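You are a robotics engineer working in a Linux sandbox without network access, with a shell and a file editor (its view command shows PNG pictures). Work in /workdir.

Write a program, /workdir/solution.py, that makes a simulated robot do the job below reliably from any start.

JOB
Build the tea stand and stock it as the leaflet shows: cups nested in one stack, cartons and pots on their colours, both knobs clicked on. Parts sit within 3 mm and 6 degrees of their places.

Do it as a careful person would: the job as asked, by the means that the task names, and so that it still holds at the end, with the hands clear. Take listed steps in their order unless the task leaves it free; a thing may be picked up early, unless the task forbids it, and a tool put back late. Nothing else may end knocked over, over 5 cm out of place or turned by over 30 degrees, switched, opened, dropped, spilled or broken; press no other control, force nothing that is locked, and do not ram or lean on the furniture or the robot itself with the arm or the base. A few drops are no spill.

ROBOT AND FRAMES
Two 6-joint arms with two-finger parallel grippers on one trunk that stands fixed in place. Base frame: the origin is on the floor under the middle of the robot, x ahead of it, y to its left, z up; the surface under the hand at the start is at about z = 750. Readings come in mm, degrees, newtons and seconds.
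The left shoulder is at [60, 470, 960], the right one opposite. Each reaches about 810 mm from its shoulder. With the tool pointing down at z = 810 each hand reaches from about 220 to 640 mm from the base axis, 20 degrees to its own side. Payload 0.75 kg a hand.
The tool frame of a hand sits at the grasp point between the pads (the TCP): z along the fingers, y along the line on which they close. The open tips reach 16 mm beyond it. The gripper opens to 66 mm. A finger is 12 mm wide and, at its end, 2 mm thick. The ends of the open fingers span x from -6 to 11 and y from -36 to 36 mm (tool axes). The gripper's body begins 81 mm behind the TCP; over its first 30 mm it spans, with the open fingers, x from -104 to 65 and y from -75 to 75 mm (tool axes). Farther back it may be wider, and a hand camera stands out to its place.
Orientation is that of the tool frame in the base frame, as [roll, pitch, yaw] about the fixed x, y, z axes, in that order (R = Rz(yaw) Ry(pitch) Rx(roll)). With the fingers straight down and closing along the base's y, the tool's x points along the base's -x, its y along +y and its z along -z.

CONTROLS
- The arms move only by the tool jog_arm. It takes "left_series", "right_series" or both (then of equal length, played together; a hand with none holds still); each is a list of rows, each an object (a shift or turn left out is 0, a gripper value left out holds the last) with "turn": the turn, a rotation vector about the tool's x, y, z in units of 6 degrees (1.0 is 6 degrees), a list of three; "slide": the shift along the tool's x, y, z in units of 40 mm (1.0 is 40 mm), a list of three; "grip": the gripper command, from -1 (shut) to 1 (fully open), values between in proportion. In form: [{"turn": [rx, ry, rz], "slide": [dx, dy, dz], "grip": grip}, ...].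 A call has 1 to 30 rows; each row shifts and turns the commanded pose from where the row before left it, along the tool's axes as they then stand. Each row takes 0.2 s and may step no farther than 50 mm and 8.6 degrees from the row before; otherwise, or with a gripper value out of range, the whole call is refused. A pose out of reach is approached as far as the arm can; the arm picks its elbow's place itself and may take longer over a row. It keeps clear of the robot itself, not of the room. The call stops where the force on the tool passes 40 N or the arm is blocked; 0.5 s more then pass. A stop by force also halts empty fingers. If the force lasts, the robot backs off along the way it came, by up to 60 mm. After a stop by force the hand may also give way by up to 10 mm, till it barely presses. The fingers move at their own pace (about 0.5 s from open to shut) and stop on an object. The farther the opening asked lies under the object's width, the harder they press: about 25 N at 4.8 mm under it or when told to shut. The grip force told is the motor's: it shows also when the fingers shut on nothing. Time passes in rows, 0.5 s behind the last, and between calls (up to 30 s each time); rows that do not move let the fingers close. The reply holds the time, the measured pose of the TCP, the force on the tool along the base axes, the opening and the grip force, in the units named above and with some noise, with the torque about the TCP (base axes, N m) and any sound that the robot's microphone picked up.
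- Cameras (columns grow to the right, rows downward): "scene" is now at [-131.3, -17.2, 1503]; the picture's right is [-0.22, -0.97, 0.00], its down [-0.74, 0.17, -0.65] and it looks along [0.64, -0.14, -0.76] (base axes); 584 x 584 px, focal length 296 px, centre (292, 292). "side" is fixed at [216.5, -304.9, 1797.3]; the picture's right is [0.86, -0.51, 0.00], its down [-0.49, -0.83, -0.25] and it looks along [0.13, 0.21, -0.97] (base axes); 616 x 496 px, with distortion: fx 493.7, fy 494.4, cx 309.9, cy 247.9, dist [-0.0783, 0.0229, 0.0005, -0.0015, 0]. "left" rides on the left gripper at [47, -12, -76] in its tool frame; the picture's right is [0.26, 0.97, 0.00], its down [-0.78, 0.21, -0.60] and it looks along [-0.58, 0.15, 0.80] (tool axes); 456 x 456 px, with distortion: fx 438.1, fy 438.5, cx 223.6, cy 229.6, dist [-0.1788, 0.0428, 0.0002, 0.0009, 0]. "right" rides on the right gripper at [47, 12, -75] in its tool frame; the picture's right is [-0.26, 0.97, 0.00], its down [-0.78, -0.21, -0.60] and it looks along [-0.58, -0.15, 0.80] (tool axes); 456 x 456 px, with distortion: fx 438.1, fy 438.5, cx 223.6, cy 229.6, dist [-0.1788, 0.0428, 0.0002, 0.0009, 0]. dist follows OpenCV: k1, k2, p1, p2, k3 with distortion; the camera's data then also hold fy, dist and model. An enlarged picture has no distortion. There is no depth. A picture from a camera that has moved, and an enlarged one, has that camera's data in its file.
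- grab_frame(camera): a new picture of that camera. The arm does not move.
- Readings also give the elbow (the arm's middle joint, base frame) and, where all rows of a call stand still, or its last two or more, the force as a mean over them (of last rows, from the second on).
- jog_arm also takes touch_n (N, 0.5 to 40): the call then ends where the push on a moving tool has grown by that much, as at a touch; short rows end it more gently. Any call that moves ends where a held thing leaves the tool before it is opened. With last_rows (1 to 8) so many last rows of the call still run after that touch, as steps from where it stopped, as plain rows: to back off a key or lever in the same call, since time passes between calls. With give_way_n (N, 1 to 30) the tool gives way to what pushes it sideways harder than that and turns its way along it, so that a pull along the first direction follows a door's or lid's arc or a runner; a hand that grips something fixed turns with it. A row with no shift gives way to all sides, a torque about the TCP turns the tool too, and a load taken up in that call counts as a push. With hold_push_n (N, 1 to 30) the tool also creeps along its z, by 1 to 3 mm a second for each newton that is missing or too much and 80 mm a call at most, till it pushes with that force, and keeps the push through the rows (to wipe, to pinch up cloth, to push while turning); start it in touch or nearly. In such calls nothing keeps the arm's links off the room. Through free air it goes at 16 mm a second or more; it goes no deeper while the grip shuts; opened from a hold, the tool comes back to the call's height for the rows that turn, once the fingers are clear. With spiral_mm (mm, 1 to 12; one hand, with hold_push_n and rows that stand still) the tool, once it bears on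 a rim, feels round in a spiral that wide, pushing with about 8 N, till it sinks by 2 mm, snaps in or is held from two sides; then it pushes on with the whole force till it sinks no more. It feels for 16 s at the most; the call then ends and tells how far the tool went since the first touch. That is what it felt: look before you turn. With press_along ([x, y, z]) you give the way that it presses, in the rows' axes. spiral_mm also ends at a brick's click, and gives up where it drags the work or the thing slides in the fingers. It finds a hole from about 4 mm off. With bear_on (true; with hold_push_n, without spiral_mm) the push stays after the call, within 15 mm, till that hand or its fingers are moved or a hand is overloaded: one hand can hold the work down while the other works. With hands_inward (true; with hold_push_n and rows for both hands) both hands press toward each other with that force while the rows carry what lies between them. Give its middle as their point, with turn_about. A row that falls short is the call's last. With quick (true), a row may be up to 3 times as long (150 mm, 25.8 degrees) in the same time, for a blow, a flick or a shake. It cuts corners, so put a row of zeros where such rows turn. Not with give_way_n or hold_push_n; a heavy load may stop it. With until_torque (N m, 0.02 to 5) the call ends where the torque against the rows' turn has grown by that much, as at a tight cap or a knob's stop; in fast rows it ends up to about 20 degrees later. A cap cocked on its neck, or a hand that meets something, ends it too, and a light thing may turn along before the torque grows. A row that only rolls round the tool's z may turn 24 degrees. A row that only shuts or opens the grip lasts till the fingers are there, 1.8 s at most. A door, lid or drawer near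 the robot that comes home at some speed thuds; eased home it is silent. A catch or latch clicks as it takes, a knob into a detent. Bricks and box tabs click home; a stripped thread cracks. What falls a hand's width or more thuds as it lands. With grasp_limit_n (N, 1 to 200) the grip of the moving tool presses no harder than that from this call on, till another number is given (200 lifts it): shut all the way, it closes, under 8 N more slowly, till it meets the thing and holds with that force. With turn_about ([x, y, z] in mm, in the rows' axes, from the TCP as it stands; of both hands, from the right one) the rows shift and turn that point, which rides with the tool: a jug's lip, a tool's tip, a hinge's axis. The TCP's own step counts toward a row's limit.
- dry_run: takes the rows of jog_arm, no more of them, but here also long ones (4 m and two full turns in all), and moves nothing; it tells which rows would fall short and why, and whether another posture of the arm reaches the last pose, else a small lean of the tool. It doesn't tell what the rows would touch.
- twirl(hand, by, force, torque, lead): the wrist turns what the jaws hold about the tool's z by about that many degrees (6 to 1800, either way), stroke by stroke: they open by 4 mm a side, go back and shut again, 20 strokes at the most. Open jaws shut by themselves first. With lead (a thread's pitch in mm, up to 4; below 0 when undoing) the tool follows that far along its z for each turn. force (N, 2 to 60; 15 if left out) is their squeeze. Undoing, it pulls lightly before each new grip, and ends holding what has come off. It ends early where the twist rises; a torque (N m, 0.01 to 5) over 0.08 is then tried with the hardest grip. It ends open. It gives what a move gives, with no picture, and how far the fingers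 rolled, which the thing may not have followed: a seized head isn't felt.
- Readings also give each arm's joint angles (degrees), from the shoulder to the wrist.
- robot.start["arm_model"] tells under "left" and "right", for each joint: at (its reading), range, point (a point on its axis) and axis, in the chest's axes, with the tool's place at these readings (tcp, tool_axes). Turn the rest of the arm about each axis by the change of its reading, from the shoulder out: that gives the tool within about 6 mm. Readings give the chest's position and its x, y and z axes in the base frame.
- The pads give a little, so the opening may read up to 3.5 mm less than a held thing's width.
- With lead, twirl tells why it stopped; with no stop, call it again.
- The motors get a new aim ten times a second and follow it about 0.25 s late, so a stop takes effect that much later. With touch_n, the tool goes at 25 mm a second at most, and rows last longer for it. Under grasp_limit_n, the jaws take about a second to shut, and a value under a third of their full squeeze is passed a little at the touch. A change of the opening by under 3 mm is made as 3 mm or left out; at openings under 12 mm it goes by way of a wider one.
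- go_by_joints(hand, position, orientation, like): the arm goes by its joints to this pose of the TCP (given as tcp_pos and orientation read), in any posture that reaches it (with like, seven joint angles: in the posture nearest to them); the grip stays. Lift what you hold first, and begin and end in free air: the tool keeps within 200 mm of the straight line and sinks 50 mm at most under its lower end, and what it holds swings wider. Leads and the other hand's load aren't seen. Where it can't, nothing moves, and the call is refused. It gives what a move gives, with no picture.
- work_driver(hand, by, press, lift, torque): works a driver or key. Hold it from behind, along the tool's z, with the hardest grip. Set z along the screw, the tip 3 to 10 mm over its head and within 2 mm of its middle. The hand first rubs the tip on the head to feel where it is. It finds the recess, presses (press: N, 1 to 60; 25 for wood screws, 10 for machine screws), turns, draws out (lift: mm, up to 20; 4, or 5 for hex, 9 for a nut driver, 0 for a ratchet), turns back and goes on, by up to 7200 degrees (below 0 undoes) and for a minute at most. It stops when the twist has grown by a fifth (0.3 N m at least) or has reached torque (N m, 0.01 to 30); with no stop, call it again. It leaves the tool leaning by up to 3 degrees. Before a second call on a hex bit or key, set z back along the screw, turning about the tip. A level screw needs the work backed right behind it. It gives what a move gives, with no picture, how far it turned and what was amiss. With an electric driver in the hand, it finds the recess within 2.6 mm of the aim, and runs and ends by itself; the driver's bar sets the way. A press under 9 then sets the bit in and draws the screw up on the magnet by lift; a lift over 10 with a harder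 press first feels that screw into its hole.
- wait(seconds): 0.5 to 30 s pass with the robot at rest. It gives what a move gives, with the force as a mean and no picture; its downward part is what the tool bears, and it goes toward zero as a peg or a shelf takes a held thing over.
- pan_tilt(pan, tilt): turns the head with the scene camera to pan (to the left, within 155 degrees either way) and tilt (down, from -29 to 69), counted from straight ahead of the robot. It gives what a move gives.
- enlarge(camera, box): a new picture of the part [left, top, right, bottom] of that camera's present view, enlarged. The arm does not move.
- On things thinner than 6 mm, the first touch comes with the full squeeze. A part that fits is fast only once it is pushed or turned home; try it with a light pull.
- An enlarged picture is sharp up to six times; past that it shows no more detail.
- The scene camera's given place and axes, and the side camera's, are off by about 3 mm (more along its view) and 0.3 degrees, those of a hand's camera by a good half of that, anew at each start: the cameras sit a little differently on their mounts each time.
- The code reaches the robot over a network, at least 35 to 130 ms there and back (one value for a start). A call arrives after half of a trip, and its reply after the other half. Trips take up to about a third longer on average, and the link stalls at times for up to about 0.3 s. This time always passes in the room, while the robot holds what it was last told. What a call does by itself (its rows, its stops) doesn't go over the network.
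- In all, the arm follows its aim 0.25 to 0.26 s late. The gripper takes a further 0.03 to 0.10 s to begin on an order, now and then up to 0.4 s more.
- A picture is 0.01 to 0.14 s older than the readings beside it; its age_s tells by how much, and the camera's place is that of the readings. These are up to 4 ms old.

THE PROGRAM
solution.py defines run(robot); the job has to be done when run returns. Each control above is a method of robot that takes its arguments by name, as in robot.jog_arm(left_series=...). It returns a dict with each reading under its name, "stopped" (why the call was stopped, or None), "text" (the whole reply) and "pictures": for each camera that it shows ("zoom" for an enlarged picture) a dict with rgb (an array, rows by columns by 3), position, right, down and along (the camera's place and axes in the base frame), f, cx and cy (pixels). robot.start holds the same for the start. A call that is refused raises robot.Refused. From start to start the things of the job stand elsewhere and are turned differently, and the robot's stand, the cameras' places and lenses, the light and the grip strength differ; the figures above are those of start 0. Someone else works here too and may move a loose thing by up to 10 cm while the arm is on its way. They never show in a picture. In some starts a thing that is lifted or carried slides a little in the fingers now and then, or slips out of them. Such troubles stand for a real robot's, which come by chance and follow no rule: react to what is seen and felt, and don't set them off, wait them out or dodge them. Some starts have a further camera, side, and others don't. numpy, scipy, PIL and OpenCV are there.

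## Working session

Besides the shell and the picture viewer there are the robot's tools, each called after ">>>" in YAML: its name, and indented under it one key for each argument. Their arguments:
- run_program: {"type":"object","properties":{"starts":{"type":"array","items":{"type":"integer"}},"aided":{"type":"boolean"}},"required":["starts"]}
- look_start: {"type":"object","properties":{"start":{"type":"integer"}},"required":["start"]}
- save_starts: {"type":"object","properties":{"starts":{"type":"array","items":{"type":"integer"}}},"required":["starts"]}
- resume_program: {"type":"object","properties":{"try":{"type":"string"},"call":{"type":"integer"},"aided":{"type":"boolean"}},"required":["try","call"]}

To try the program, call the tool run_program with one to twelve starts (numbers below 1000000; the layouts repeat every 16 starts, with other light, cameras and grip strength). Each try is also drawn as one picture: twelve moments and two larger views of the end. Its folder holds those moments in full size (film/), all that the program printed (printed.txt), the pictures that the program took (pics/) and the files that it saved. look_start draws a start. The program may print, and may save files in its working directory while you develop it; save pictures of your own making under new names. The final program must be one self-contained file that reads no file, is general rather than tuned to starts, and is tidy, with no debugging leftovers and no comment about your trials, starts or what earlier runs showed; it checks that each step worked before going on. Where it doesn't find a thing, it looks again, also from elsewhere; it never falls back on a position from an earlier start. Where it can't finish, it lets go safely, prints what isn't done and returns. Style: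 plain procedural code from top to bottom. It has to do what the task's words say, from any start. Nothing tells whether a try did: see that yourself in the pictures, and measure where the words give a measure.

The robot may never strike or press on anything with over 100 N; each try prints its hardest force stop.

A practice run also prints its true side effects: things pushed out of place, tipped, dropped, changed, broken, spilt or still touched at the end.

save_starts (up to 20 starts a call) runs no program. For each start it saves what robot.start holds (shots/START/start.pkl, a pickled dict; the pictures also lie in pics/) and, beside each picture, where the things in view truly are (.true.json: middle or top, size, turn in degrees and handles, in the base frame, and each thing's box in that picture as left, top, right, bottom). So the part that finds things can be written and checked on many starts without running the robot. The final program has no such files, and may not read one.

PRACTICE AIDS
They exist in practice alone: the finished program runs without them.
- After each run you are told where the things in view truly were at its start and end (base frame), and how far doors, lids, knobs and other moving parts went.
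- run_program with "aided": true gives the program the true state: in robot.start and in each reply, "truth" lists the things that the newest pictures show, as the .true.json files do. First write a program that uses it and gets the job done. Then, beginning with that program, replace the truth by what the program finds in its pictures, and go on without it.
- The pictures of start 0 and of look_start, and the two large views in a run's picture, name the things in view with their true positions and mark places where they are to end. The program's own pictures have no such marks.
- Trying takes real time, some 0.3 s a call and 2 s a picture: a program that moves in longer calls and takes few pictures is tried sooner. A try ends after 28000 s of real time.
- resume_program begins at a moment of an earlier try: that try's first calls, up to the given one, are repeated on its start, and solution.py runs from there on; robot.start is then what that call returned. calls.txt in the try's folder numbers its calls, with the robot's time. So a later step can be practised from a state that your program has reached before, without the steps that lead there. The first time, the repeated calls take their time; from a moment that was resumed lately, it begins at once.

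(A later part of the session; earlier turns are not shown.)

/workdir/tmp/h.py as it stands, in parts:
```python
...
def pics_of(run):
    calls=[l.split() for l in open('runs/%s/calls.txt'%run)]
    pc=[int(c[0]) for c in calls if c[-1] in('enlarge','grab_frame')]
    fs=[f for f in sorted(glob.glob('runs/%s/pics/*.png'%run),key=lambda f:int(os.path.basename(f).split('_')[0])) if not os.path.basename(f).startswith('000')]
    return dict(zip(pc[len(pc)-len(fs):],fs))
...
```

>>> run_program:
  starts: [73,74,77,79,88,92,81,84,85,86,80,82]
  aided: false

```text
start 73: the program ran to its end; ended at 1653 s after 1659 calls; force stops 0; side effects: none; picture: runs/050_start73/film.png
truly, at the start (base frame, mm): stand base middle [484.0, 37.0, 768.0], turned -90.0 degrees; long wall middle [391.0, 37.0, 783.0], turned -90.0 degrees; long wall middle [338.0, 37.0, 783.0], turned -90.0 degrees; short divider middle [535.0, -168.0, 788.0], turned -90.0 degrees; short divider middle [535.0, -208.0, 788.0], turned -90.0 degrees; tall end panel middle [535.0, -248.0, 833.0], turned -90.0 degrees; tall end panel middle [535.0, -288.0, 833.0], turned -90.0 degrees; top rail middle [587.0, 37.0, 776.0], turned -90.0 degrees; small tea cup middle [328.0, 368.0, 786.0], turned 17.0 degrees; small tea cup middle [453.0, 352.0, 786.0], turned -90.0 degrees; small tea cup middle [553.0, 352.0, 786.0], turned -90.0 degrees; small tea cup middle [348.0, 259.0, 786.0], turned -90.0 degrees; small tea cup middle [443.0, 259.0, 786.0], turned -90.0 degrees; tea carton middle [413.0, -228.0, 794.0], turned -90.0 degrees; tea carton middle [413.0, -288.0, 794.0], turned -90.0 degrees; tea carton middle [434.0, -173.0, 794.0], turned -72.0 degrees
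truly, at the end (base frame, mm): stand base middle [484.0, 38.0, 768.0], turned -90.0 degrees; long wall middle [442.0, 38.0, 801.0], turned -90.0 degrees; long wall middle [526.0, 38.0, 801.0], turned -90.0 degrees; short divider middle [484.0, 83.0, 814.0], turned 90.0 degrees; short divider middle [484.0, -7.0, 814.0], turned -90.0 degrees; tall end panel middle [484.0, 172.0, 859.0], turned 90.0 degrees; tall end panel middle [483.0, -98.0, 859.0], turned -90.0 degrees; top rail middle [483.0, 38.0, 921.0], turned 90.0 degrees; small tea cup middle [483.0, 128.0, 859.0], turned -22.0 degrees; small tea cup middle [483.0, 128.0, 804.0], turned -90.0 degrees; small tea cup middle [483.0, 128.0, 845.0], turned -112.0 degrees; small tea cup middle [483.0, 128.0, 830.0], turned -108.0 degrees; small tea cup middle [483.0, 128.0, 817.0], turned -108.0 degrees; tea carton middle [485.0, 65.0, 812.0], turned -90.0 degrees; tea carton middle [484.0, 38.0, 812.0], turned -90.0 degrees; tea carton middle [484.0, 11.0, 812.0], turned -91.0 degrees

start 74: the program ran to its end; ended at 1750 s after 1664 calls; force stops 0; side effects: none; picture: runs/050_start74/film.png
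truly, at the start (base frame, mm): stand base middle [534.0, -90.0, 768.0], turned -90.0 degrees; long wall middle [441.0, -90.0, 783.0], turned -90.0 degrees; long wall middle [388.0, -90.0, 783.0], turned -90.0 degrees; short divider middle [585.0, -295.0, 788.0], turned -90.0 degrees; short divider middle [585.0, -335.0, 788.0], turned -90.0 degrees; tall end panel middle [585.0, -375.0, 833.0], turned -90.0 degrees; tall end panel middle [585.0, -415.0, 833.0], turned -90.0 degrees; top rail middle [637.0, -90.0, 776.0], turned -90.0 degrees; small tea cup middle [371.0, 228.0, 786.0], turned -56.0 degrees; small tea cup middle [503.0, 225.0, 786.0], turned -90.0 degrees; small tea cup middle [602.0, 193.0, 786.0], turned -73.0 degrees; small tea cup middle [398.0, 132.0, 786.0], turned -90.0 degrees; small tea cup middle [493.0, 132.0, 786.0], turned -90.0 degrees; tea carton middle [450.0, -380.0, 794.0], turned 90.0 degrees; tea carton middle [387.0, -416.0, 794.0], turned 8.0 degrees; tea carton middle [463.0, -295.0, 794.0], turned -90.0 degrees
truly, at the end (base frame, mm): stand base middle [534.0, -91.0, 768.0], turned -90.0 degrees; long wall middle [576.0, -91.0, 801.0], turned -90.0 degrees; long wall middle [492.0, -91.0, 801.0], turned -90.0 degrees; short divider middle [534.0, -46.0, 814.0], turned -90.0 degrees; short divider middle [533.0, -136.0, 814.0], turned -90.0 degrees; tall end panel middle [534.0, 44.0, 859.0], turned -90.0 degrees; tall end panel middle [533.0, -226.0, 859.0], turned -90.0 degrees; top rail middle [534.0, -91.0, 921.0], turned -90.0 degrees; small tea cup middle [535.0, -2.0, 817.0], turned 179.0 degrees; small tea cup middle [535.0, -2.0, 857.0], turned -1.0 degrees; small tea cup middle [535.0, -2.0, 804.0], turned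 -73.0 degrees; small tea cup middle [535.0, -2.0, 830.0], turned 17.0 degrees; small tea cup middle [535.0, -2.0, 843.0], turned -145.0 degrees; tea carton middle [535.0, -64.0, 812.0], turned 90.0 degrees; tea carton middle [533.0, -91.0, 812.0], turned -90.0 degrees; tea carton middle [533.0, -119.0, 812.0], turned 90.0 degrees
Not done: the place for 'knob' at [-135.    0.  171.] on the base is empty.

start 77: the program ran to its end; ended at 1562 s after 1664 calls; force stops 0; side effects: none; picture: runs/050_start77/film.png
truly, at the start (base frame, mm): stand base middle [534.0, -32.0, 768.0], turned -90.0 degrees; long wall middle [441.0, -32.0, 783.0], turned -90.0 degrees; long wall middle [388.0, -32.0, 783.0], turned -90.0 degrees; short divider middle [585.0, -237.0, 788.0], turned -90.0 degrees; short divider middle [585.0, -277.0, 788.0], turned -90.0 degrees; tall end panel middle [585.0, -317.0, 833.0], turned -90.0 degrees; tall end panel middle [585.0, -357.0, 833.0], turned -90.0 degrees; top rail middle [637.0, -32.0, 776.0], turned -90.0 degrees; small tea cup middle [376.0, 274.0, 786.0], turned -123.0 degrees; small tea cup middle [503.0, 283.0, 786.0], turned -90.0 degrees; small tea cup middle [603.0, 283.0, 786.0], turned -90.0 degrees; small tea cup middle [398.0, 190.0, 786.0], turned -90.0 degrees; small tea cup middle [493.0, 190.0, 786.0], turned -90.0 degrees; tea carton middle [502.0, -302.0, 794.0], turned -180.0 degrees; tea carton middle [463.0, -357.0, 794.0], turned -90.0 degrees; tea carton middle [429.0, -249.0, 794.0], turned -167.0 degrees
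truly, at the end (base frame, mm): stand base middle [534.0, -32.0, 768.0], turned -90.0 degrees; long wall middle [492.0, -33.0, 801.0], turned -90.0 degrees; long wall middle [576.0, -32.0, 801.0], turned -90.0 degrees; short divider middle [534.0, 13.0, 814.0], turned -90.0 degrees; short divider middle [534.0, -77.0, 814.0], turned -90.0 degrees; tall end panel middle [534.0, 103.0, 859.0], turned 90.0 degrees; tall end panel middle [533.0, -167.0, 860.0], turned -90.0 degrees; top rail middle [534.0, -32.0, 921.0], turned -90.0 degrees; small tea cup middle [534.0, 58.0, 857.0], turned -76.0 degrees; small tea cup middle [534.0, 58.0, 818.0], turned 14.0 degrees; small tea cup middle [534.0, 58.0, 804.0], turned -76.0 degrees; small tea cup middle [534.0, 58.0, 844.0], turned -130.0 degrees; small tea cup middle [534.0, 58.0, 831.0], turned -94.0 degrees; tea carton middle [533.0, -5.0, 812.0], turned -90.0 degrees; tea carton middle [535.0, -32.0, 812.0], turned -90.0 degrees; tea carton middle [533.0, -59.0, 812.0], turned 90.0 degrees

start 79: the program ran to its end; ended at 1751 s after 1858 calls; force stops 0; side effects: none; picture: runs/050_start79/film.png
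truly, at the start (base frame, mm): stand base middle [518.0, 15.0, 768.0], turned -92.0 degrees; long wall middle [425.0, 18.0, 783.0], turned -92.0 degrees; long wall middle [372.0, 19.0, 783.0], turned -92.0 degrees; short divider middle [564.0, -191.0, 788.0], turned -92.0 degrees; short divider middle [563.0, -231.0, 788.0], turned -92.0 degrees; tall end panel middle [562.0, -271.0, 833.0], turned -92.0 degrees; tall end panel middle [560.0, -311.0, 833.0], turned -92.0 degrees; top rail middle [621.0, 12.0, 776.0], turned -92.0 degrees; small tea cup middle [387.0, 350.0, 786.0], turned 97.0 degrees; small tea cup middle [495.0, 331.0, 786.0], turned -92.0 degrees; small tea cup middle [578.0, 332.0, 786.0], turned -81.0 degrees; small tea cup middle [401.0, 253.0, 786.0], turned 14.0 degrees; small tea cup middle [483.0, 238.0, 786.0], turned -92.0 degrees; tea carton middle [458.0, -242.0, 794.0], turned -91.0 degrees; tea carton middle [439.0, -308.0, 794.0], turned -92.0 degrees; tea carton middle [442.0, -188.0, 794.0], turned -92.0 degrees
truly, at the end (base frame, mm): stand base middle [518.0, 15.0, 768.0], turned -91.0 degrees; long wall middle [560.0, 15.0, 801.0], turned -91.0 degrees; long wall middle [476.0, 17.0, 801.0], turned -91.0 degrees; short divider middle [519.0, 61.0, 814.0], turned 88.0 degrees; short divider middle [517.0, -29.0, 814.0], turned -92.0 degrees; tall end panel middle [521.0, 151.0, 860.0], turned 89.0 degrees; tall end panel middle [515.0, -119.0, 860.0], turned -91.0 degrees; top rail middle [518.0, 17.0, 921.0], turned -91.0 degrees; small tea cup middle [519.0, 105.0, 843.0], turned 123.0 degrees; small tea cup middle [519.0, 105.0, 817.0], turned -75.0 degrees; small tea cup middle [519.0, 105.0, 804.0], turned -75.0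 degrees; small tea cup middle [519.0, 105.0, 857.0], turned -57.0 degrees; small tea cup middle [519.0, 105.0, 830.0], turned -57.0 degrees; tea carton middle [519.0, 42.0, 812.0], turned -91.0 degrees; tea carton middle [518.0, 16.0, 812.0], turned -91.0 degrees; tea carton middle [518.0, -11.0, 812.0], turned 89.0 degrees

start 88: the program ran to its end; ended at 1569 s after 1611 calls; force stops 0; side effects: none; picture: runs/050_start88/film.png
truly, at the start (base frame, mm): stand base middle [463.0, 42.0, 768.0], turned -90.0 degrees; long wall middle [370.0, 42.0, 783.0], turned -90.0 degrees; long wall middle [317.0, 42.0, 783.0], turned -90.0 degrees; short divider middle [513.0, -164.0, 788.0], turned -90.0 degrees; short divider middle [513.0, -204.0, 788.0], turned -90.0 degrees; tall end panel middle [513.0, -244.0, 833.0], turned -90.0 degrees; tall end panel middle [513.0, -284.0, 833.0], turned -90.0 degrees; top rail middle [566.0, 41.0, 776.0], turned -90.0 degrees; small tea cup middle [356.0, 384.0, 786.0], turned -61.0 degrees; small tea cup middle [453.0, 343.0, 786.0], turned 81.0 degrees; small tea cup middle [552.0, 335.0, 786.0], turned -87.0 degrees; small tea cup middle [328.0, 264.0, 786.0], turned -90.0 degrees; small tea cup middle [423.0, 264.0, 786.0], turned -90.0 degrees; tea carton middle [391.0, -223.0, 794.0], turned -90.0 degrees; tea carton middle [388.0, -305.0, 794.0], turned -108.0 degrees; tea carton middle [363.0, -153.0, 794.0], turned -167.0 degrees
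truly, at the end (base frame, mm): stand base middle [463.0, 42.0, 768.0], turned -90.0 degrees; long wall middle [421.0, 42.0, 801.0], turned -90.0 degrees; long wall middle [505.0, 42.0, 801.0], turned -90.0 degrees; short divider middle [463.0, 87.0, 814.0], turned 90.0 degrees; short divider middle [462.0, -3.0, 814.0], turned -90.0 degrees; tall end panel middle [463.0, 177.0, 859.0], turned 90.0 degrees; tall end panel middle [462.0, -93.0, 860.0], turned -90.0 degrees; top rail middle [462.0, 43.0, 921.0], turned -90.0 degrees; small tea cup middle [463.0, 132.0, 857.0], turned -90.0 degrees; small tea cup middle [463.0, 132.0, 817.0], turned 54.0 degrees; small tea cup middle [463.0, 132.0, 804.0], turned -90.0 degrees; small tea cup middle [463.0, 132.0, 843.0], turned -108.0 degrees; small tea cup middle [463.0, 132.0, 830.0], turned -126.0 degrees; tea carton middle [464.0, 70.0, 812.0], turned -90.0 degrees; tea carton middle [462.0, 42.0, 812.0], turned -90.0 degrees; tea carton middle [463.0, 16.0, 812.0], turned 90.0 degrees

start 92: the program ran to its end; ended at 2156 s after 2043 calls; force stops 0; side effects: none; picture: runs/050_start92/film.png
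truly, at the start (base frame, mm): stand base middle [533.0, -56.0, 768.0], turned 91.0 degrees; long wall middle [441.0, -40.0, 783.0], turned -90.0 degrees; long wall middle [388.0, -40.0, 783.0], turned -90.0 degrees; short divider middle [585.0, -245.0, 788.0], turned -90.0 degrees; short divider middle [585.0, -285.0, 788.0], turned -90.0 degrees; tall end panel middle [585.0, -325.0, 833.0], turned -90.0 degrees; tall end panel middle [585.0, -365.0, 833.0], turned -90.0 degrees; top rail middle [637.0, -40.0, 776.0], turned -90.0 degrees; small tea cup middle [383.0, 273.0, 786.0], turned 52.0 degrees; small tea cup middle [519.0, 282.0, 786.0], turned -166.0 degrees; small tea cup middle [618.0, 263.0, 786.0], turned -81.0 degrees; small tea cup middle [389.0, 174.0, 786.0], turned 5.0 degrees; small tea cup middle [481.0, 162.0, 786.0], turned 16.0 degrees; tea carton middle [326.0, -68.0, 789.0], turned -5.0 degrees; tea carton middle [469.0, -301.0, 794.0], turned -118.0 degrees; tea carton middle [463.0, -245.0, 794.0], turned -90.0 degrees
truly, at the end (base frame, mm): stand base middle [532.0, -57.0, 768.0], turned 91.0 degrees; long wall middle [490.0, -57.0, 801.0], turned -89.0 degrees; long wall middle [574.0, -56.0, 801.0], turned -89.0 degrees; short divider middle [531.0, -12.0, 814.0], turned -89.0 degrees; short divider middle [532.0, -102.0, 814.0], turned -89.0 degrees; tall end panel middle [530.0, 78.0, 859.0], turned 91.0 degrees; tall end panel middle [534.0, -192.0, 859.0], turned -89.0 degrees; top rail middle [532.0, -56.0, 921.0], turned -89.0 degrees; small tea cup middle [534.0, -146.0, 830.0], turned 36.0 degrees; small tea cup middle [534.0, -146.0, 843.0], turned 162.0 degrees; small tea cup middle [534.0, -146.0, 857.0], turned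 -144.0 degrees; small tea cup middle [534.0, -146.0, 804.0], turned -36.0 degrees; small tea cup middle [534.0, -146.0, 817.0], turned 18.0 degrees; tea carton middle [533.0, -83.0, 812.0], turned 90.0 degrees; tea carton middle [532.0, -56.0, 812.0], turned 90.0 degrees; tea carton middle [531.0, -30.0, 812.0], turned -89.0 degrees

start 81: the program ran to its end; ended at 1751 s after 1817 calls; force stops 0; side effects: none; picture: runs/050_start81/film.png
truly, at the start (base frame, mm): stand base middle [566.0, -49.0, 768.0], turned -89.0 degrees; long wall middle [473.0, -50.0, 783.0], turned -89.0 degrees; long wall middle [420.0, -51.0, 783.0], turned -89.0 degrees; short divider middle [620.0, -253.0, 788.0], turned -89.0 degrees; short divider middle [620.0, -293.0, 788.0], turned -89.0 degrees; tall end panel middle [620.0, -333.0, 833.0], turned -89.0 degrees; tall end panel middle [621.0, -373.0, 833.0], turned -89.0 degrees; top rail middle [669.0, -48.0, 776.0], turned -89.0 degrees; small tea cup middle [432.0, 265.0, 786.0], turned -89.0 degrees; small tea cup middle [534.0, 293.0, 786.0], turned -93.0 degrees; small tea cup middle [653.0, 290.0, 786.0], turned 34.0 degrees; small tea cup middle [428.0, 172.0, 786.0], turned -89.0 degrees; small tea cup middle [523.0, 173.0, 786.0], turned -89.0 degrees; tea carton middle [513.0, -317.0, 794.0], turned -26.0 degrees; tea carton middle [499.0, -375.0, 794.0], turned -89.0 degrees; tea carton middle [498.0, -255.0, 794.0], turned -89.0 degrees
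truly, at the end (base frame, mm): stand base middle [567.0, -48.0, 768.0], turned -89.0 degrees; long wall middle [525.0, -48.0, 801.0], turned -89.0 degrees; long wall middle [609.0, -47.0, 801.0], turned -89.0 degrees; short divider middle [566.0, -3.0, 814.0], turned -89.0 degrees; short divider middle [567.0, -93.0, 814.0], turned -89.0 degrees; tall end panel middle [565.0, 88.0, 860.0], turned 91.0 degrees; tall end panel middle [569.0, -183.0, 860.0], turned -89.0 degrees; top rail middle [566.0, -46.0, 921.0], turned -89.0 degrees; small tea cup middle [567.0, 41.0, 843.0], turned 36.0 degrees; small tea cup middle [567.0, 41.0, 830.0], turned -90.0 degrees; small tea cup middle [567.0, 41.0, 817.0], turned 18.0 degrees; small tea cup middle [567.0, 41.0, 857.0], turned 162.0 degrees; small tea cup middle [567.0, 41.0, 804.0], turned -90.0 degrees; tea carton middle [568.0, -21.0, 812.0], turned 91.0 degrees; tea carton middle [568.0, -48.0, 812.0], turned 91.0 degrees; tea carton middle [568.0, -75.0, 812.0], turned 91.0 degrees

start 84: the program ran to its end; ended at 1973 s after 1899 calls; force stops 0; side effects: none; picture: runs/050_start84/film.png
truly, at the start (base frame, mm): stand base middle [534.0, 10.0, 768.0], turned -90.0 degrees; long wall middle [441.0, 10.0, 783.0], turned -90.0 degrees; long wall middle [388.0, 10.0, 783.0], turned -90.0 degrees; short divider middle [585.0, -195.0, 788.0], turned -90.0 degrees; short divider middle [585.0, -235.0, 788.0], turned -90.0 degrees; tall end panel middle [585.0, -275.0, 833.0], turned -90.0 degrees; tall end panel middle [585.0, -315.0, 833.0], turned -90.0 degrees; top rail middle [637.0, 10.0, 776.0], turned -90.0 degrees; small tea cup middle [403.0, 325.0, 786.0], turned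 -90.0 degrees; small tea cup middle [503.0, 325.0, 786.0], turned -90.0 degrees; small tea cup middle [632.0, 348.0, 786.0], turned -171.0 degrees; small tea cup middle [412.0, 218.0, 786.0], turned 105.0 degrees; small tea cup middle [493.0, 232.0, 786.0], turned -90.0 degrees; tea carton middle [463.0, -255.0, 794.0], turned -90.0 degrees; tea carton middle [479.0, -322.0, 794.0], turned 141.0 degrees; tea carton middle [482.0, -192.0, 794.0], turned 135.0 degrees
truly, at the end (base frame, mm): stand base middle [533.0, 10.0, 768.0], turned -89.0 degrees; long wall middle [491.0, 9.0, 801.0], turned -90.0 degrees; long wall middle [575.0, 10.0, 801.0], turned -90.0 degrees; short divider middle [532.0, 55.0, 814.0], turned 91.0 degrees; short divider middle [533.0, -35.0, 814.0], turned -89.0 degrees; tall end panel middle [531.0, 145.0, 859.0], turned 91.0 degrees; tall end panel middle [533.0, -125.0, 859.0], turned -89.0 degrees; top rail middle [532.0, 9.0, 921.0], turned -90.0 degrees; small tea cup middle [531.0, 100.0, 844.0], turned 177.0 degrees; small tea cup middle [531.0, 100.0, 817.0], turned -75.0 degrees; small tea cup middle [531.0, 100.0, 857.0], turned -165.0 degrees; small tea cup middle [531.0, 100.0, 804.0], turned 123.0 degrees; small tea cup middle [531.0, 100.0, 830.0], turned -39.0 degrees; tea carton middle [533.0, 37.0, 812.0], turned 91.0 degrees; tea carton middle [532.0, 10.0, 812.0], turned 92.0 degrees; tea carton middle [533.0, -16.0, 812.0], turned 91.0 degrees
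In doubt: the first divider is not seen exactly in its place.

start 85: the program ran to its end; ended at 1586 s after 1588 calls; force stops 0; side effects: none; picture: runs/050_start85/film.png
truly, at the start (base frame, mm): stand base middle [516.0, -138.0, 768.0], turned -91.0 degrees; long wall middle [423.0, -135.0, 783.0], turned -91.0 degrees; long wall middle [370.0, -134.0, 783.0], turned -91.0 degrees; short divider middle [562.0, -344.0, 788.0], turned -91.0 degrees; short divider middle [561.0, -384.0, 788.0], turned -91.0 degrees; tall end panel middle [560.0, -424.0, 833.0], turned -91.0 degrees; tall end panel middle [559.0, -464.0, 833.0], turned -91.0 degrees; top rail middle [619.0, -140.0, 776.0], turned -91.0 degrees; small tea cup middle [412.0, 204.0, 786.0], turned 165.0 degrees; small tea cup middle [493.0, 178.0, 786.0], turned -91.0 degrees; small tea cup middle [607.0, 189.0, 786.0], turned 53.0 degrees; small tea cup middle [363.0, 84.0, 786.0], turned 170.0 degrees; small tea cup middle [470.0, 79.0, 786.0], turned 51.0 degrees; tea carton middle [438.0, -401.0, 794.0], turned -91.0 degrees; tea carton middle [437.0, -461.0, 794.0], turned -91.0 degrees; tea carton middle [440.0, -341.0, 794.0], turned -91.0 degrees
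truly, at the end (base frame, mm): stand base middle [516.0, -138.0, 768.0], turned -91.0 degrees; long wall middle [473.0, -136.0, 801.0], turned -91.0 degrees; long wall middle [557.0, -138.0, 801.0], turned -91.0 degrees; short divider middle [516.0, -92.0, 814.0], turned -91.0 degrees; short divider middle [514.0, -182.0, 814.0], turned -91.0 degrees; tall end panel middle [518.0, -2.0, 859.0], turned -91.0 degrees; tall end panel middle [512.0, -272.0, 859.0], turned -91.0 degrees; top rail middle [515.0, -137.0, 921.0], turned -91.0 degrees; small tea cup middle [518.0, -47.0, 831.0], turned 47.0 degrees; small tea cup middle [518.0, -47.0, 857.0], turned 174.0 degrees; small tea cup middle [518.0, -47.0, 844.0], turned 66.0 degrees; small tea cup middle [518.0, -47.0, 804.0], turned 137.0 degrees; small tea cup middle [518.0, -47.0, 817.0], turned -7.0 degrees; tea carton middle [516.0, -110.0, 812.0], turned 89.0 degrees; tea carton middle [515.0, -138.0, 812.0], turned -91.0 degrees; tea carton middle [515.0, -165.0, 812.0], turned 89.0 degrees

start 86: the program ran to its end; ended at 1548 s after 1620 calls; force stops 0; side effects: none; picture: runs/050_start86/film.png
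truly, at the start (base frame, mm): stand base middle [479.0, -45.0, 768.0], turned -91.0 degrees; long wall middle [386.0, -44.0, 783.0], turned -91.0 degrees; long wall middle [333.0, -44.0, 783.0], turned -91.0 degrees; short divider middle [528.0, -251.0, 788.0], turned -91.0 degrees; short divider middle [528.0, -291.0, 788.0], turned -91.0 degrees; tall end panel middle [528.0, -331.0, 833.0], turned -91.0 degrees; tall end panel middle [527.0, -371.0, 833.0], turned -91.0 degrees; top rail middle [582.0, -46.0, 776.0], turned -91.0 degrees; small tea cup middle [352.0, 271.0, 786.0], turned -91.0 degrees; small tea cup middle [452.0, 270.0, 786.0], turned -91.0 degrees; small tea cup middle [552.0, 269.0, 786.0], turned -91.0 degrees; small tea cup middle [346.0, 178.0, 786.0], turned -91.0 degrees; small tea cup middle [441.0, 177.0, 786.0], turned -91.0 degrees; tea carton middle [304.0, -60.0, 794.0], turned 178.0 degrees; tea carton middle [405.0, -370.0, 794.0], turned -91.0 degrees; tea carton middle [423.0, -247.0, 794.0], turned 83.0 degrees
truly, at the end (base frame, mm): stand base middle [479.0, -44.0, 768.0], turned -91.0 degrees; long wall middle [521.0, -45.0, 801.0], turned -91.0 degrees; long wall middle [437.0, -44.0, 801.0], turned -91.0 degrees; short divider middle [479.0, 1.0, 814.0], turned -90.0 degrees; short divider middle [478.0, -89.0, 814.0], turned -90.0 degrees; tall end panel middle [480.0, 91.0, 860.0], turned 89.0 degrees; tall end panel middle [477.0, -179.0, 859.0], turned -90.0 degrees; top rail middle [479.0, -45.0, 921.0], turned 89.0 degrees; small tea cup middle [479.0, 46.0, 857.0], turned -127.0 degrees; small tea cup middle [479.0, 46.0, 843.0], turned 179.0 degrees; small tea cup middle [479.0, 46.0, 804.0], turned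 -73.0 degrees; small tea cup middle [479.0, 46.0, 817.0], turned -145.0 degrees; small tea cup middle [479.0, 46.0, 830.0], turned -145.0 degrees; tea carton middle [478.0, -17.0, 812.0], turned 89.0 degrees; tea carton middle [478.0, -45.0, 812.0], turned 90.0 degrees; tea carton middle [479.0, -72.0, 812.0], turned 89.0 degrees

start 80: the program ran to its end; ended at 1805 s after 1649 calls; force stops 0; side effects: none; picture: runs/050_start80/film.png
truly, at the start (base frame, mm): stand base middle [467.0, -141.0, 768.0], turned -91.0 degrees; long wall middle [374.0, -139.0, 783.0], turned -91.0 degrees; long wall middle [321.0, -139.0, 783.0], turned -91.0 degrees; short divider middle [515.0, -347.0, 788.0], turned -91.0 degrees; short divider middle [514.0, -387.0, 788.0], turned -91.0 degrees; tall end panel middle [514.0, -427.0, 833.0], turned -91.0 degrees; tall end panel middle [513.0, -467.0, 833.0], turned -91.0 degrees; top rail middle [570.0, -142.0, 776.0], turned -91.0 degrees; small tea cup middle [321.0, 199.0, 786.0], turned -145.0 degrees; small tea cup middle [441.0, 175.0, 786.0], turned -91.0 degrees; small tea cup middle [548.0, 196.0, 786.0], turned 22.0 degrees; small tea cup middle [355.0, 57.0, 786.0], turned 1.0 degrees; small tea cup middle [429.0, 82.0, 786.0], turned -91.0 degrees; tea carton middle [392.0, -405.0, 794.0], turned -91.0 degrees; tea carton middle [391.0, -465.0, 794.0], turned -91.0 degrees; tea carton middle [410.0, -345.0, 794.0], turned 149.0 degrees
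truly, at the end (base frame, mm): stand base middle [467.0, -141.0, 768.0], turned -91.0 degrees; long wall middle [425.0, -140.0, 801.0], turned -91.0 degrees; long wall middle [509.0, -142.0, 801.0], turned -91.0 degrees; short divider middle [468.0, -96.0, 814.0], turned 89.0 degrees; short divider middle [466.0, -186.0, 814.0], turned -91.0 degrees; tall end panel middle [469.0, -6.0, 860.0], turned -91.0 degrees; tall end panel middle [465.0, -276.0, 860.0], turned -91.0 degrees; top rail middle [467.0, -141.0, 921.0], turned 89.0 degrees; small tea cup middle [469.0, -52.0, 857.0], turned 70.0 degrees; small tea cup middle [469.0, -52.0, 843.0], turned -74.0 degrees; small tea cup middle [469.0, -52.0, 804.0], turned 16.0 degrees; small tea cup middle [469.0, -52.0, 817.0], turned -20.0 degrees; small tea cup middle [469.0, -52.0, 830.0], turned -164.0 degrees; tea carton middle [468.0, -113.0, 812.0], turned 89.0 degrees; tea carton middle [466.0, -142.0, 812.0], turned -91.0 degrees; tea carton middle [467.0, -169.0, 812.0], turned -91.0 degrees

start 82: the program ran to its end; ended at 1529 s after 1489 calls; force stops 0; side effects: none; picture: runs/050_start82/film.png
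truly, at the start (base frame, mm): stand base middle [481.0, -142.0, 768.0], turned -90.0 degrees; long wall middle [388.0, -142.0, 783.0], turned -90.0 degrees; long wall middle [335.0, -142.0, 783.0], turned -90.0 degrees; short divider middle [533.0, -347.0, 788.0], turned -90.0 degrees; short divider middle [533.0, -387.0, 788.0], turned -90.0 degrees; tall end panel middle [534.0, -427.0, 833.0], turned -90.0 degrees; tall end panel middle [534.0, -467.0, 833.0], turned -90.0 degrees; top rail middle [584.0, -141.0, 776.0], turned -90.0 degrees; small tea cup middle [319.0, 178.0, 786.0], turned 171.0 degrees; small tea cup middle [450.0, 200.0, 786.0], turned 152.0 degrees; small tea cup middle [542.0, 196.0, 786.0], turned 6.0 degrees; small tea cup middle [345.0, 80.0, 786.0], turned -90.0 degrees; small tea cup middle [440.0, 80.0, 786.0], turned -90.0 degrees; tea carton middle [336.0, -462.0, 794.0], turned 58.0 degrees; tea carton middle [350.0, -526.0, 789.0], turned -91.0 degrees; tea carton middle [411.0, -347.0, 794.0], turned -90.0 degrees
truly, at the end (base frame, mm): stand base middle [481.0, -142.0, 768.0], turned -90.0 degrees; long wall middle [439.0, -142.0, 801.0], turned -90.0 degrees; long wall middle [523.0, -141.0, 801.0], turned -90.0 degrees; short divider middle [481.0, -97.0, 814.0], turned -90.0 degrees; short divider middle [481.0, -187.0, 814.0], turned -90.0 degrees; tall end panel middle [480.0, -6.0, 859.0], turned -90.0 degrees; tall end panel middle [482.0, -276.0, 859.0], turned -90.0 degrees; top rail middle [480.0, -142.0, 921.0], turned -90.0 degrees; small tea cup middle [482.0, -53.0, 817.0], turned 37.0 degrees; small tea cup middle [482.0, -53.0, 844.0], turned 18.0 degrees; small tea cup middle [482.0, -53.0, 857.0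], turned 54.0 degrees; small tea cup middle [482.0, -53.0, 804.0], turned -143.0 degrees; small tea cup middle [482.0, -53.0, 831.0], turned -126.0 degrees; tea carton middle [481.0, -115.0, 812.0], turned 90.0 degrees; tea carton middle [482.0, -141.0, 812.0], turned 90.0 degrees; tea carton middle [481.0, -169.0, 812.0], turned 90.0 degrees
Not done: the place for 'knob' at [-135.    0.  171.] on the base is empty.
```

View /workdir/runs/050_start74/film.png

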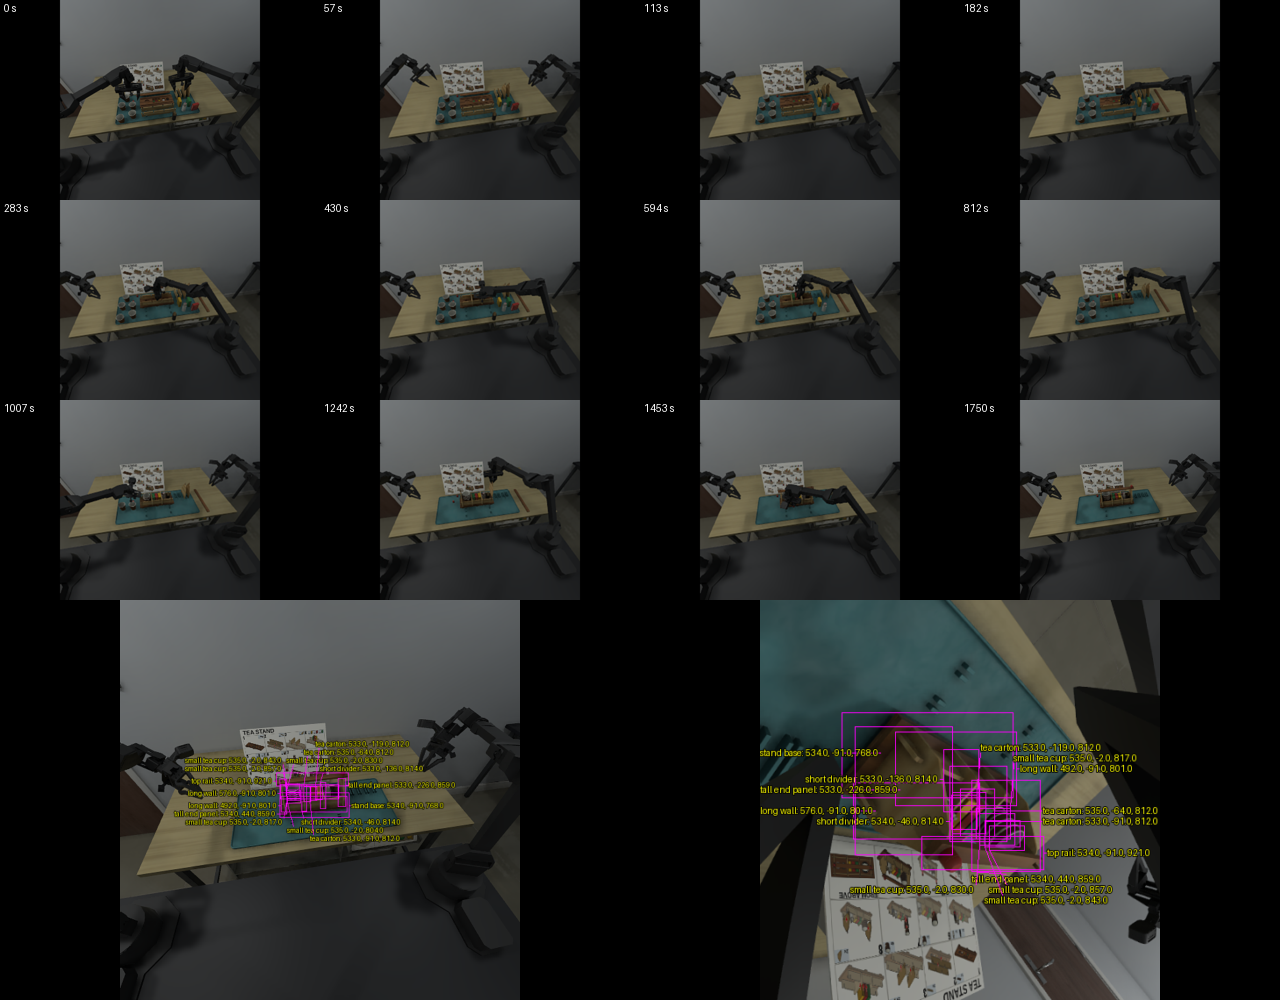

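View /workdir/runs/050_start82/film.png

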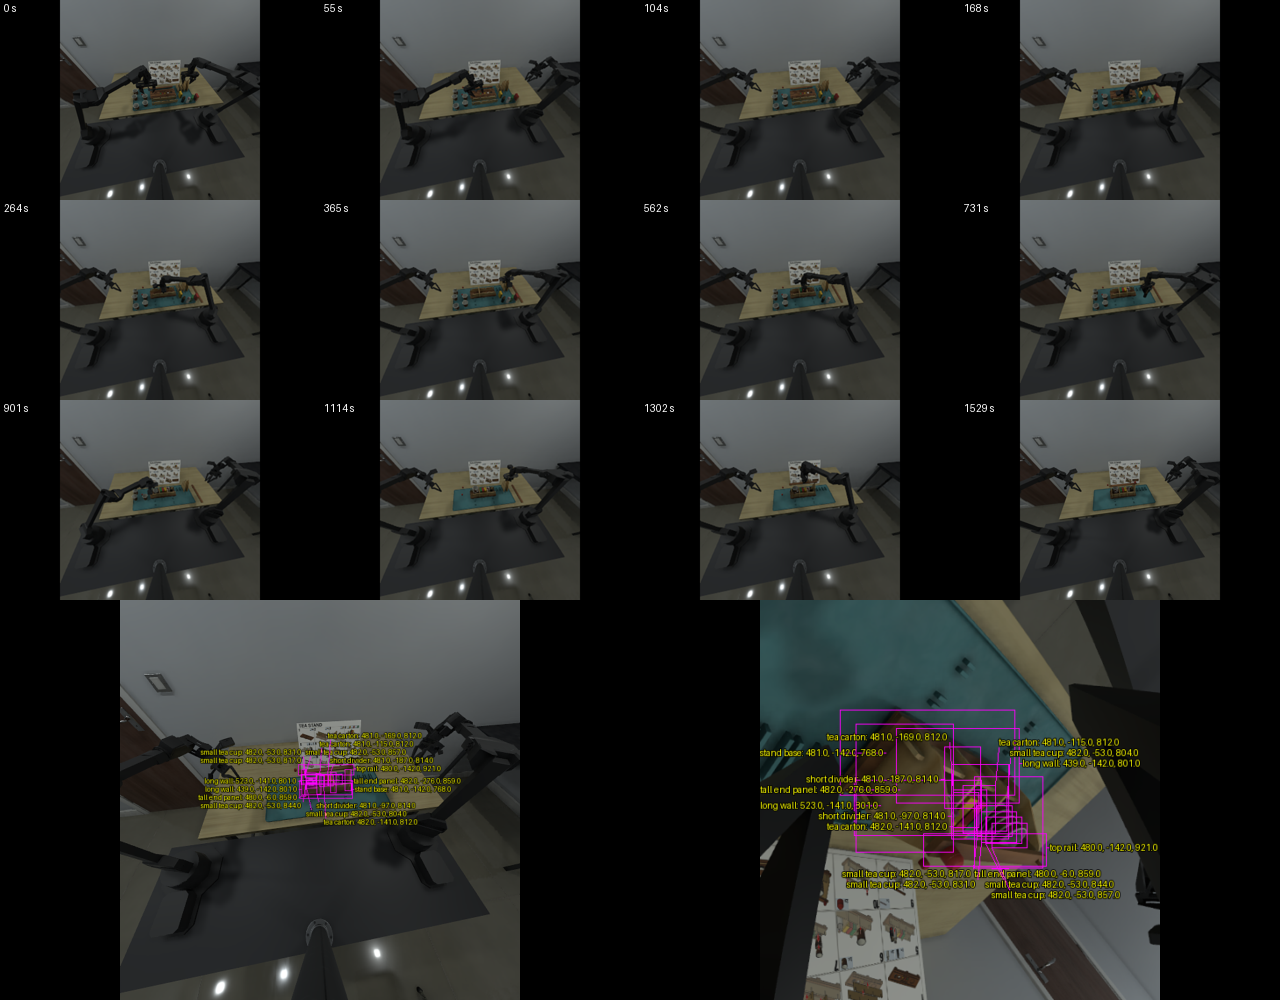

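```bash
cd /workdir; ls runs/050_start74 | head; ls runs/050_start74/pics | wc -l; tail -5 runs/050_start74/calls.txt | cut -c1-300; for r in 74 82; do echo == $r; tail -175 runs/050_start$r/calls.txt | awk '{print $1,$2,$3,$4,$5}' | tr '\n' ';' | cut -c1-200; done
```

```text
calls.txt
film
film.png
pics
printed.txt
solution.py
1046
1660 1749.3 s jog_arm
1661 1749.4 s grab_frame
1662 1750.0 s enlarge
1663 1750.1 s enlarge
1664 1750.2 s enlarge
== 74
1490 1535.9 s jog_arm ;1491 1536.8 s jog_arm ;1492 1537.8 s jog_arm ;1493 1539.5 s jog_arm ;1494 1545.6 s jog_arm ;1495 1547.0 s jog_arm ;1496 1547.2 s enlarge ;1497 1547.3 s enlarge ;1498 1547.5 s gr
== 82
1315 1314.4 s jog_arm ;1316 1314.5 s enlarge ;1317 1314.6 s enlarge ;1318 1314.7 s grab_frame ;1319 1319.1 s jog_arm ;1320 1320.5 s jog_arm ;1321 1320.5 s enlarge ;1322 1320.6 s enlarge ;1323 1320.7 s
```

```bash
cd /workdir && cat tmp/fn.sh; ls runs/050_start74/pics | tail -70 | grep png | tr '\n' ' '; echo; ls runs/050_start82/pics | tail -70 | grep png | tr '\n' ' '; tail -130 runs/050_start74/calls.txt | awk '{printf "%s:%s:%s ",$1,$2,substr($4,1,3)}'; echo; tail -130 runs/050_start82/calls.txt | awk '{printf "%s:%s:%s ",$1,$2,substr($4,1,3)}'
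```

```text
show () 
{ 
    awk -v a=$2 -v b=$3 '{n=substr($1,2)+0; if(n>=a&&n<=b)print}' runs/$1/log.txt | sed -e 's/ t[0-9]* c[0-9]*\]/]/' -e 's/  */ /g' -e 's/\[ /[/g' -e 's/jog //' | cut -c1-${4:-170}
}
looks() { # run from to -> tmp/a.jpg with the overlays of the looks in these calls (at most 4, evenly)
python - "$@" <<'PY'
import cv2,numpy as np,re,sys
run,a,b=sys.argv[1],int(sys.argv[2]),int(sys.argv[3]); n=int(sys.argv[4]) if len(sys.argv)>4 else 3
L=open('/workdir/runs/%s/log.txt'%run).read()
ks={int(c):int(k) for c,k in re.findall(r'\[(\d+) t\d+ c\d+\] look (\d+)',L) if a<=int(c)<=b}
cs=list(ks); cs=[cs[i] for i in sorted(set(np.linspace(0,len(cs)-1,n).round().astype(int)))]
print([(c,ks[c]) for c in cs])
a=[cv2.imread('/workdir/runs/%s/v%03d.jpg'%(run,ks[c])) for c in cs]; w=max(i.shape[1] for i in a)
cv2.imwrite('/workdir/tmp/a.jpg',np.vstack([cv2.copyMakeBorder(i,0,0,0,w-i.shape[1],0) for i in a]))
PY
}
brief() { show $1 $2 $3 ${4:-170} | grep -vE '^\[[0-9]+\] [lr] [0-9]+ d '; }
pics() { # pairs run:call ... -> tmp/a.jpg with the first look at each call, at 2/3 size
python - "$@" <<'PY'
import cv2,numpy as np,re,sys,glob
A=[]
for x in sys.argv[1:]:
    run,c=x.split(':'); run=glob.glob('/workdir/runs/%s'%run.replace('_','_start'))[0]
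    ks=[(abs(int(a)-int(c)),int(k)) for a,k in re.findall(r'\[(\d+) t\d+ c\d+\] look (\d+)',open(run+'/log.txt').read())]
    im=cv2.imread(run+'/v%03d.jpg'%min(ks)[1]); im=cv2.copyMakeBorder(im,0,0,0,max(0,1560-im.shape[1]),0)
    im=cv2.resize(im,None,fx=.62,fy=.62,interpolation=cv2.INTER_AREA); cv2.putText(im,x,(5,18),0,.6,(0,255,255),2); A.append(im)
if len(A)%2: A.append(0*A[0])
cv2.imwrite('/workdir/tmp/a.jpg',np.vstack([np.hstack(A[i:i+2]) for i in range(0,len(A),2)]))
PY
}
905_zoom.png 906_left.png 914_zoom.png 915_zoom.png 916_left.png 925_zoom.png 926_zoom.png 927_left.png 928_zoom.png 929_zoom.png 930_left.png 934_zoom.png 935_zoom.png 936_left.png 953_zoom.png 954_zoom.png 955_left.png 959_zoom.png 960_zoom.png 961_left.png 966_zoom.png 967_zoom.png 968_left.png 976_zoom.png 977_zoom.png 978_left.png 986_zoom.png 987_zoom.png 988_left.png 989_zoom.png 990_zoom.png 991_left.png 995_zoom.png 996_zoom.png 997_left.png 
899_left.png 907_zoom.png 908_zoom.png 909_left.png 910_zoom.png 911_zoom.png 912_left.png 916_zoom.png 917_zoom.png 918_left.png 933_zoom.png 934_zoom.png 935_left.png 940_zoom.png 941_zoom.png 942_left.png 947_left.png 951_zoom.png 952_zoom.png 953_right.png 960_zoom.png 961_zoom.png 962_right.png 970_zoom.png 971_zoom.png 972_right.png 973_zoom.png 974_zoom.png 975_right.png 979_zoom.png 980_zoom.png 981_right.png 995_zoom.png 996_zoom.png 997_right.png 1535:1586.2:jog 1536:1587.1:jog 1537:1588.1:jog 1538:1589.8:jog 1539:1595.8:jog 1540:1597.3:jog 1541:1597.4:enl 1542:1597.5:enl 1543:1597.6:gra 1544:1597.9:enl 1545:1598.0:gra 1546:1600.9:jog 1547:1601.8:jog 1548:1602.6:jog 1549:1603.4:jog 1550:1604.3:jog 1551:1605.2:jog 1552:1606.0:jog 1553:1606.8:jog 1554:1606.9:enl 1555:1607.0:enl 1556:1607.2:gra 1557:1609.4:jog 1558:1610.2:jog 1559:1611.0:jog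 1560:1611.8:jog 1561:1612.8:jog 1562:1614.7:jog 1563:1615.5:jog 1564:1626.2:jog 1565:1627.2:jog 1566:1633.8:jog 1567:1634.8:jog 1568:1634.9:enl 1569:1635.0:enl 1570:1635.1:gra 1571:1637.3:jog 1572:1638.2:jog 1573:1639.0:jog 1574:1639.8:jog 1575:1640.7:jog 1576:1641.5:jog 1577:1641.6:enl 1578:1641.8:enl 1579:1641.9:gra 1580:1644.0:jog 1581:1644.9:jog 1582:1645.7:jog 1583:1646.6:jog 1584:1647.4:jog 1585:1648.2:jog 1586:1649.1:jog 1587:1650.1:jog 1588:1650.9:jog 1589:1651.7:jog 1590:1652.6:jog 1591:1653.5:jog 1592:1654.3:jog 1593:1655.1:jog 1594:1657.0:jog 1595:1658.2:jog 1596:1667.0:jog 1597:1668.3:jog 1598:1674.9:jog 1599:1676.0:jog 1600:1677.5:jog 1601:1677.6:enl 1602:1677.7:enl 1603:1677.9:gra 1604:1680.2:jog 1605:1681.1:jog 1606:1682.0:jog 1607:1682.8:jog 1608:1683.6:jog 1609:1684.5:jog 1610:1684.7:enl 1611:1684.8:enl 1612:1684.9:gra 1613:1687.1:jog 1614:1687.9:jog 1615:1688.8:jog 1616:1689.6:jog 1617:1690.5:jog 1618:1691.3:jog 1619:1692.1:jog 1620:1693.0:jog 1621:1693.8:jog 1622:1694.6:jog 1623:1695.5:jog 1624:1696.3:jog 1625:1697.2:jog 1626:1699.0:jog 1627:1700.2:jog 1628:1710.4:jog 1629:1711.4:jog 1630:1717.8:jog 1631:1717.9:enl 1632:1718.1:enl 1633:1718.2:gra 1634:1720.8:jog 1635:1721.6:jog 1636:1722.4:jog 1637:1723.2:jog 1638:1724.2:jog 1639:1724.3:enl 1640:1724.4:enl 1641:1724.5:gra 1642:1726.6:jog 1643:1727.5:jog 1644:1728.3:jog 1645:1729.2:jog 1646:1730.0:jog 1647:1730.8:jog 1648:1731.7:jog 1649:1732.5:jog 1650:1733.3:jog 1651:1734.1:jog 1652:1735.0:jog 1653:1735.8:jog 1654:1736.6:jog 1655:1738.5:jog 1656:1739.5:jog 1657:1740.5:jog 1658:1741.8:jog 1659:1748.5:jog 1660:1749.3:jog 1661:1749.4:gra 1662:1750.0:enl 1663:1750.1:enl 1664:1750.2:enl 
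1360:1394.2:jog 1361:1394.3:gra 1362:1394.9:enl 1363:1395.0:enl 1364:1395.1:enl 1365:1402.1:jog 1366:1407.5:jog 1367:1407.6:enl 1368:1407.6:enl 1369:1407.7:gra 1370:1410.1:jog 1371:1410.9:jog 1372:1411.7:jog 1373:1412.5:jog 1374:1413.5:jog 1375:1414.2:jog 1376:1415.0:jog 1377:1415.1:enl 1378:1415.2:enl 1379:1415.3:gra 1380:1417.7:jog 1381:1418.5:jog 1382:1419.2:jog 1383:1420.0:jog 1384:1420.8:jog 1385:1421.6:jog 1386:1422.6:jog 1387:1424.2:jog 1388:1425.0:jog 1389:1425.1:enl 1390:1425.2:enl 1391:1425.3:gra 1392:1427.7:jog 1393:1430.1:jog 1394:1431.1:jog 1395:1431.1:enl 1396:1431.2:enl 1397:1431.3:gra 1398:1433.8:jog 1399:1434.8:jog 1400:1435.7:jog 1401:1436.4:jog 1402:1437.2:jog 1403:1438.0:jog 1404:1438.8:jog 1405:1439.6:jog 1406:1440.4:jog 1407:1440.5:enl 1408:1440.6:enl 1409:1440.7:gra 1410:1442.9:jog 1411:1444.3:jog 1412:1445.1:jog 1413:1445.2:enl 1414:1445.3:enl 1415:1445.4:gra 1416:1449.6:jog 1417:1450.6:jog 1418:1455.6:jog 1419:1455.7:gra 1420:1457.3:jog 1421:1459.2:jog 1422:1465.9:jog 1423:1467.8:jog 1424:1469.2:jog 1425:1469.2:enl 1426:1469.3:enl 1427:1469.4:gra 1428:1471.4:jog 1429:1472.2:jog 1430:1473.0:jog 1431:1473.8:jog 1432:1474.6:jog 1433:1475.4:jog 1434:1476.2:jog 1435:1477.0:jog 1436:1477.1:enl 1437:1477.2:enl 1438:1477.2:gra 1439:1478.9:jog 1440:1479.7:jog 1441:1480.5:jog 1442:1481.3:jog 1443:1482.1:jog 1444:1483.1:jog 1445:1484.9:jog 1446:1485.7:jog 1447:1485.8:enl 1448:1485.8:enl 1449:1485.9:gra 1450:1488.0:jog 1451:1492.3:jog 1452:1493.1:jog 1453:1493.2:enl 1454:1493.3:enl 1455:1493.4:gra 1456:1495.1:jog 1457:1495.9:jog 1458:1496.7:jog 1459:1497.5:jog 1460:1497.5:enl 1461:1497.6:enl 1462:1497.7:gra 1463:1499.3:jog 1464:1500.1:jog 1465:1500.9:jog 1466:1501.7:jog 1467:1502.5:jog 1468:1503.3:jog 1469:1504.1:jog 1470:1504.9:jog 1471:1505.8:jog 1472:1506.5:jog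 1473:1507.3:jog 1474:1507.4:enl 1475:1507.5:enl 1476:1507.6:gra 1477:1509.9:jog 1478:1511.5:jog 1479:1511.5:enl 1480:1511.7:enl 1481:1511.8:gra 1482:1520.9:jog 1483:1522.2:jog 1484:1527.0:jog 1485:1528.0:jog 1486:1528.1:gra 1487:1528.7:enl 1488:1528.8:enl 1489:1528.8:enl 
```

```bash
cd /workdir && cat > tmp/mp.py <<'EOF'
import cv2,numpy as np,sys,glob
# usage: mp.py run call call ... (each: first picture at or after that call)
run=glob.glob('/workdir/runs/%s'%sys.argv[1].replace('_','_start'))[0]
fs={int(f.split('/')[-1].split('_')[0]):f for f in glob.glob(run+'/pics/*.png')}
A=[]
for c in map(int,sys.argv[2:]):
    k=min(k for k in fs if k>=c); im=cv2.imread(fs[k]).astype(np.float32)
    im=(255*np.clip(im*230/np.percentile(im,98)/255,0,1)**.85).astype(np.uint8)
    im=cv2.resize(im,(400,400),interpolation=cv2.INTER_AREA); cv2.putText(im,fs[k].split('/')[-1][:-4],(5,18),0,.6,(0,255,255),2); A.append(im)
while len(A)%4: A.append(0*A[0])
cv2.imwrite('/workdir/tmp/a.jpg',np.vstack([np.hstack(A[i:i+4]) for i in range(0,len(A),4)]))
EOF
python tmp/mp.py 050_74 1541 1543 1554 1556 1577 1579 1610 1612 1639 1641 1662 1663; cp tmp/a.jpg tmp/b.jpg; python tmp/mp.py 050_82 1413 1414 1445 1449 1460 1462 1474 1476 1479 1481 1487 1488
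```

```text
(no output)
```

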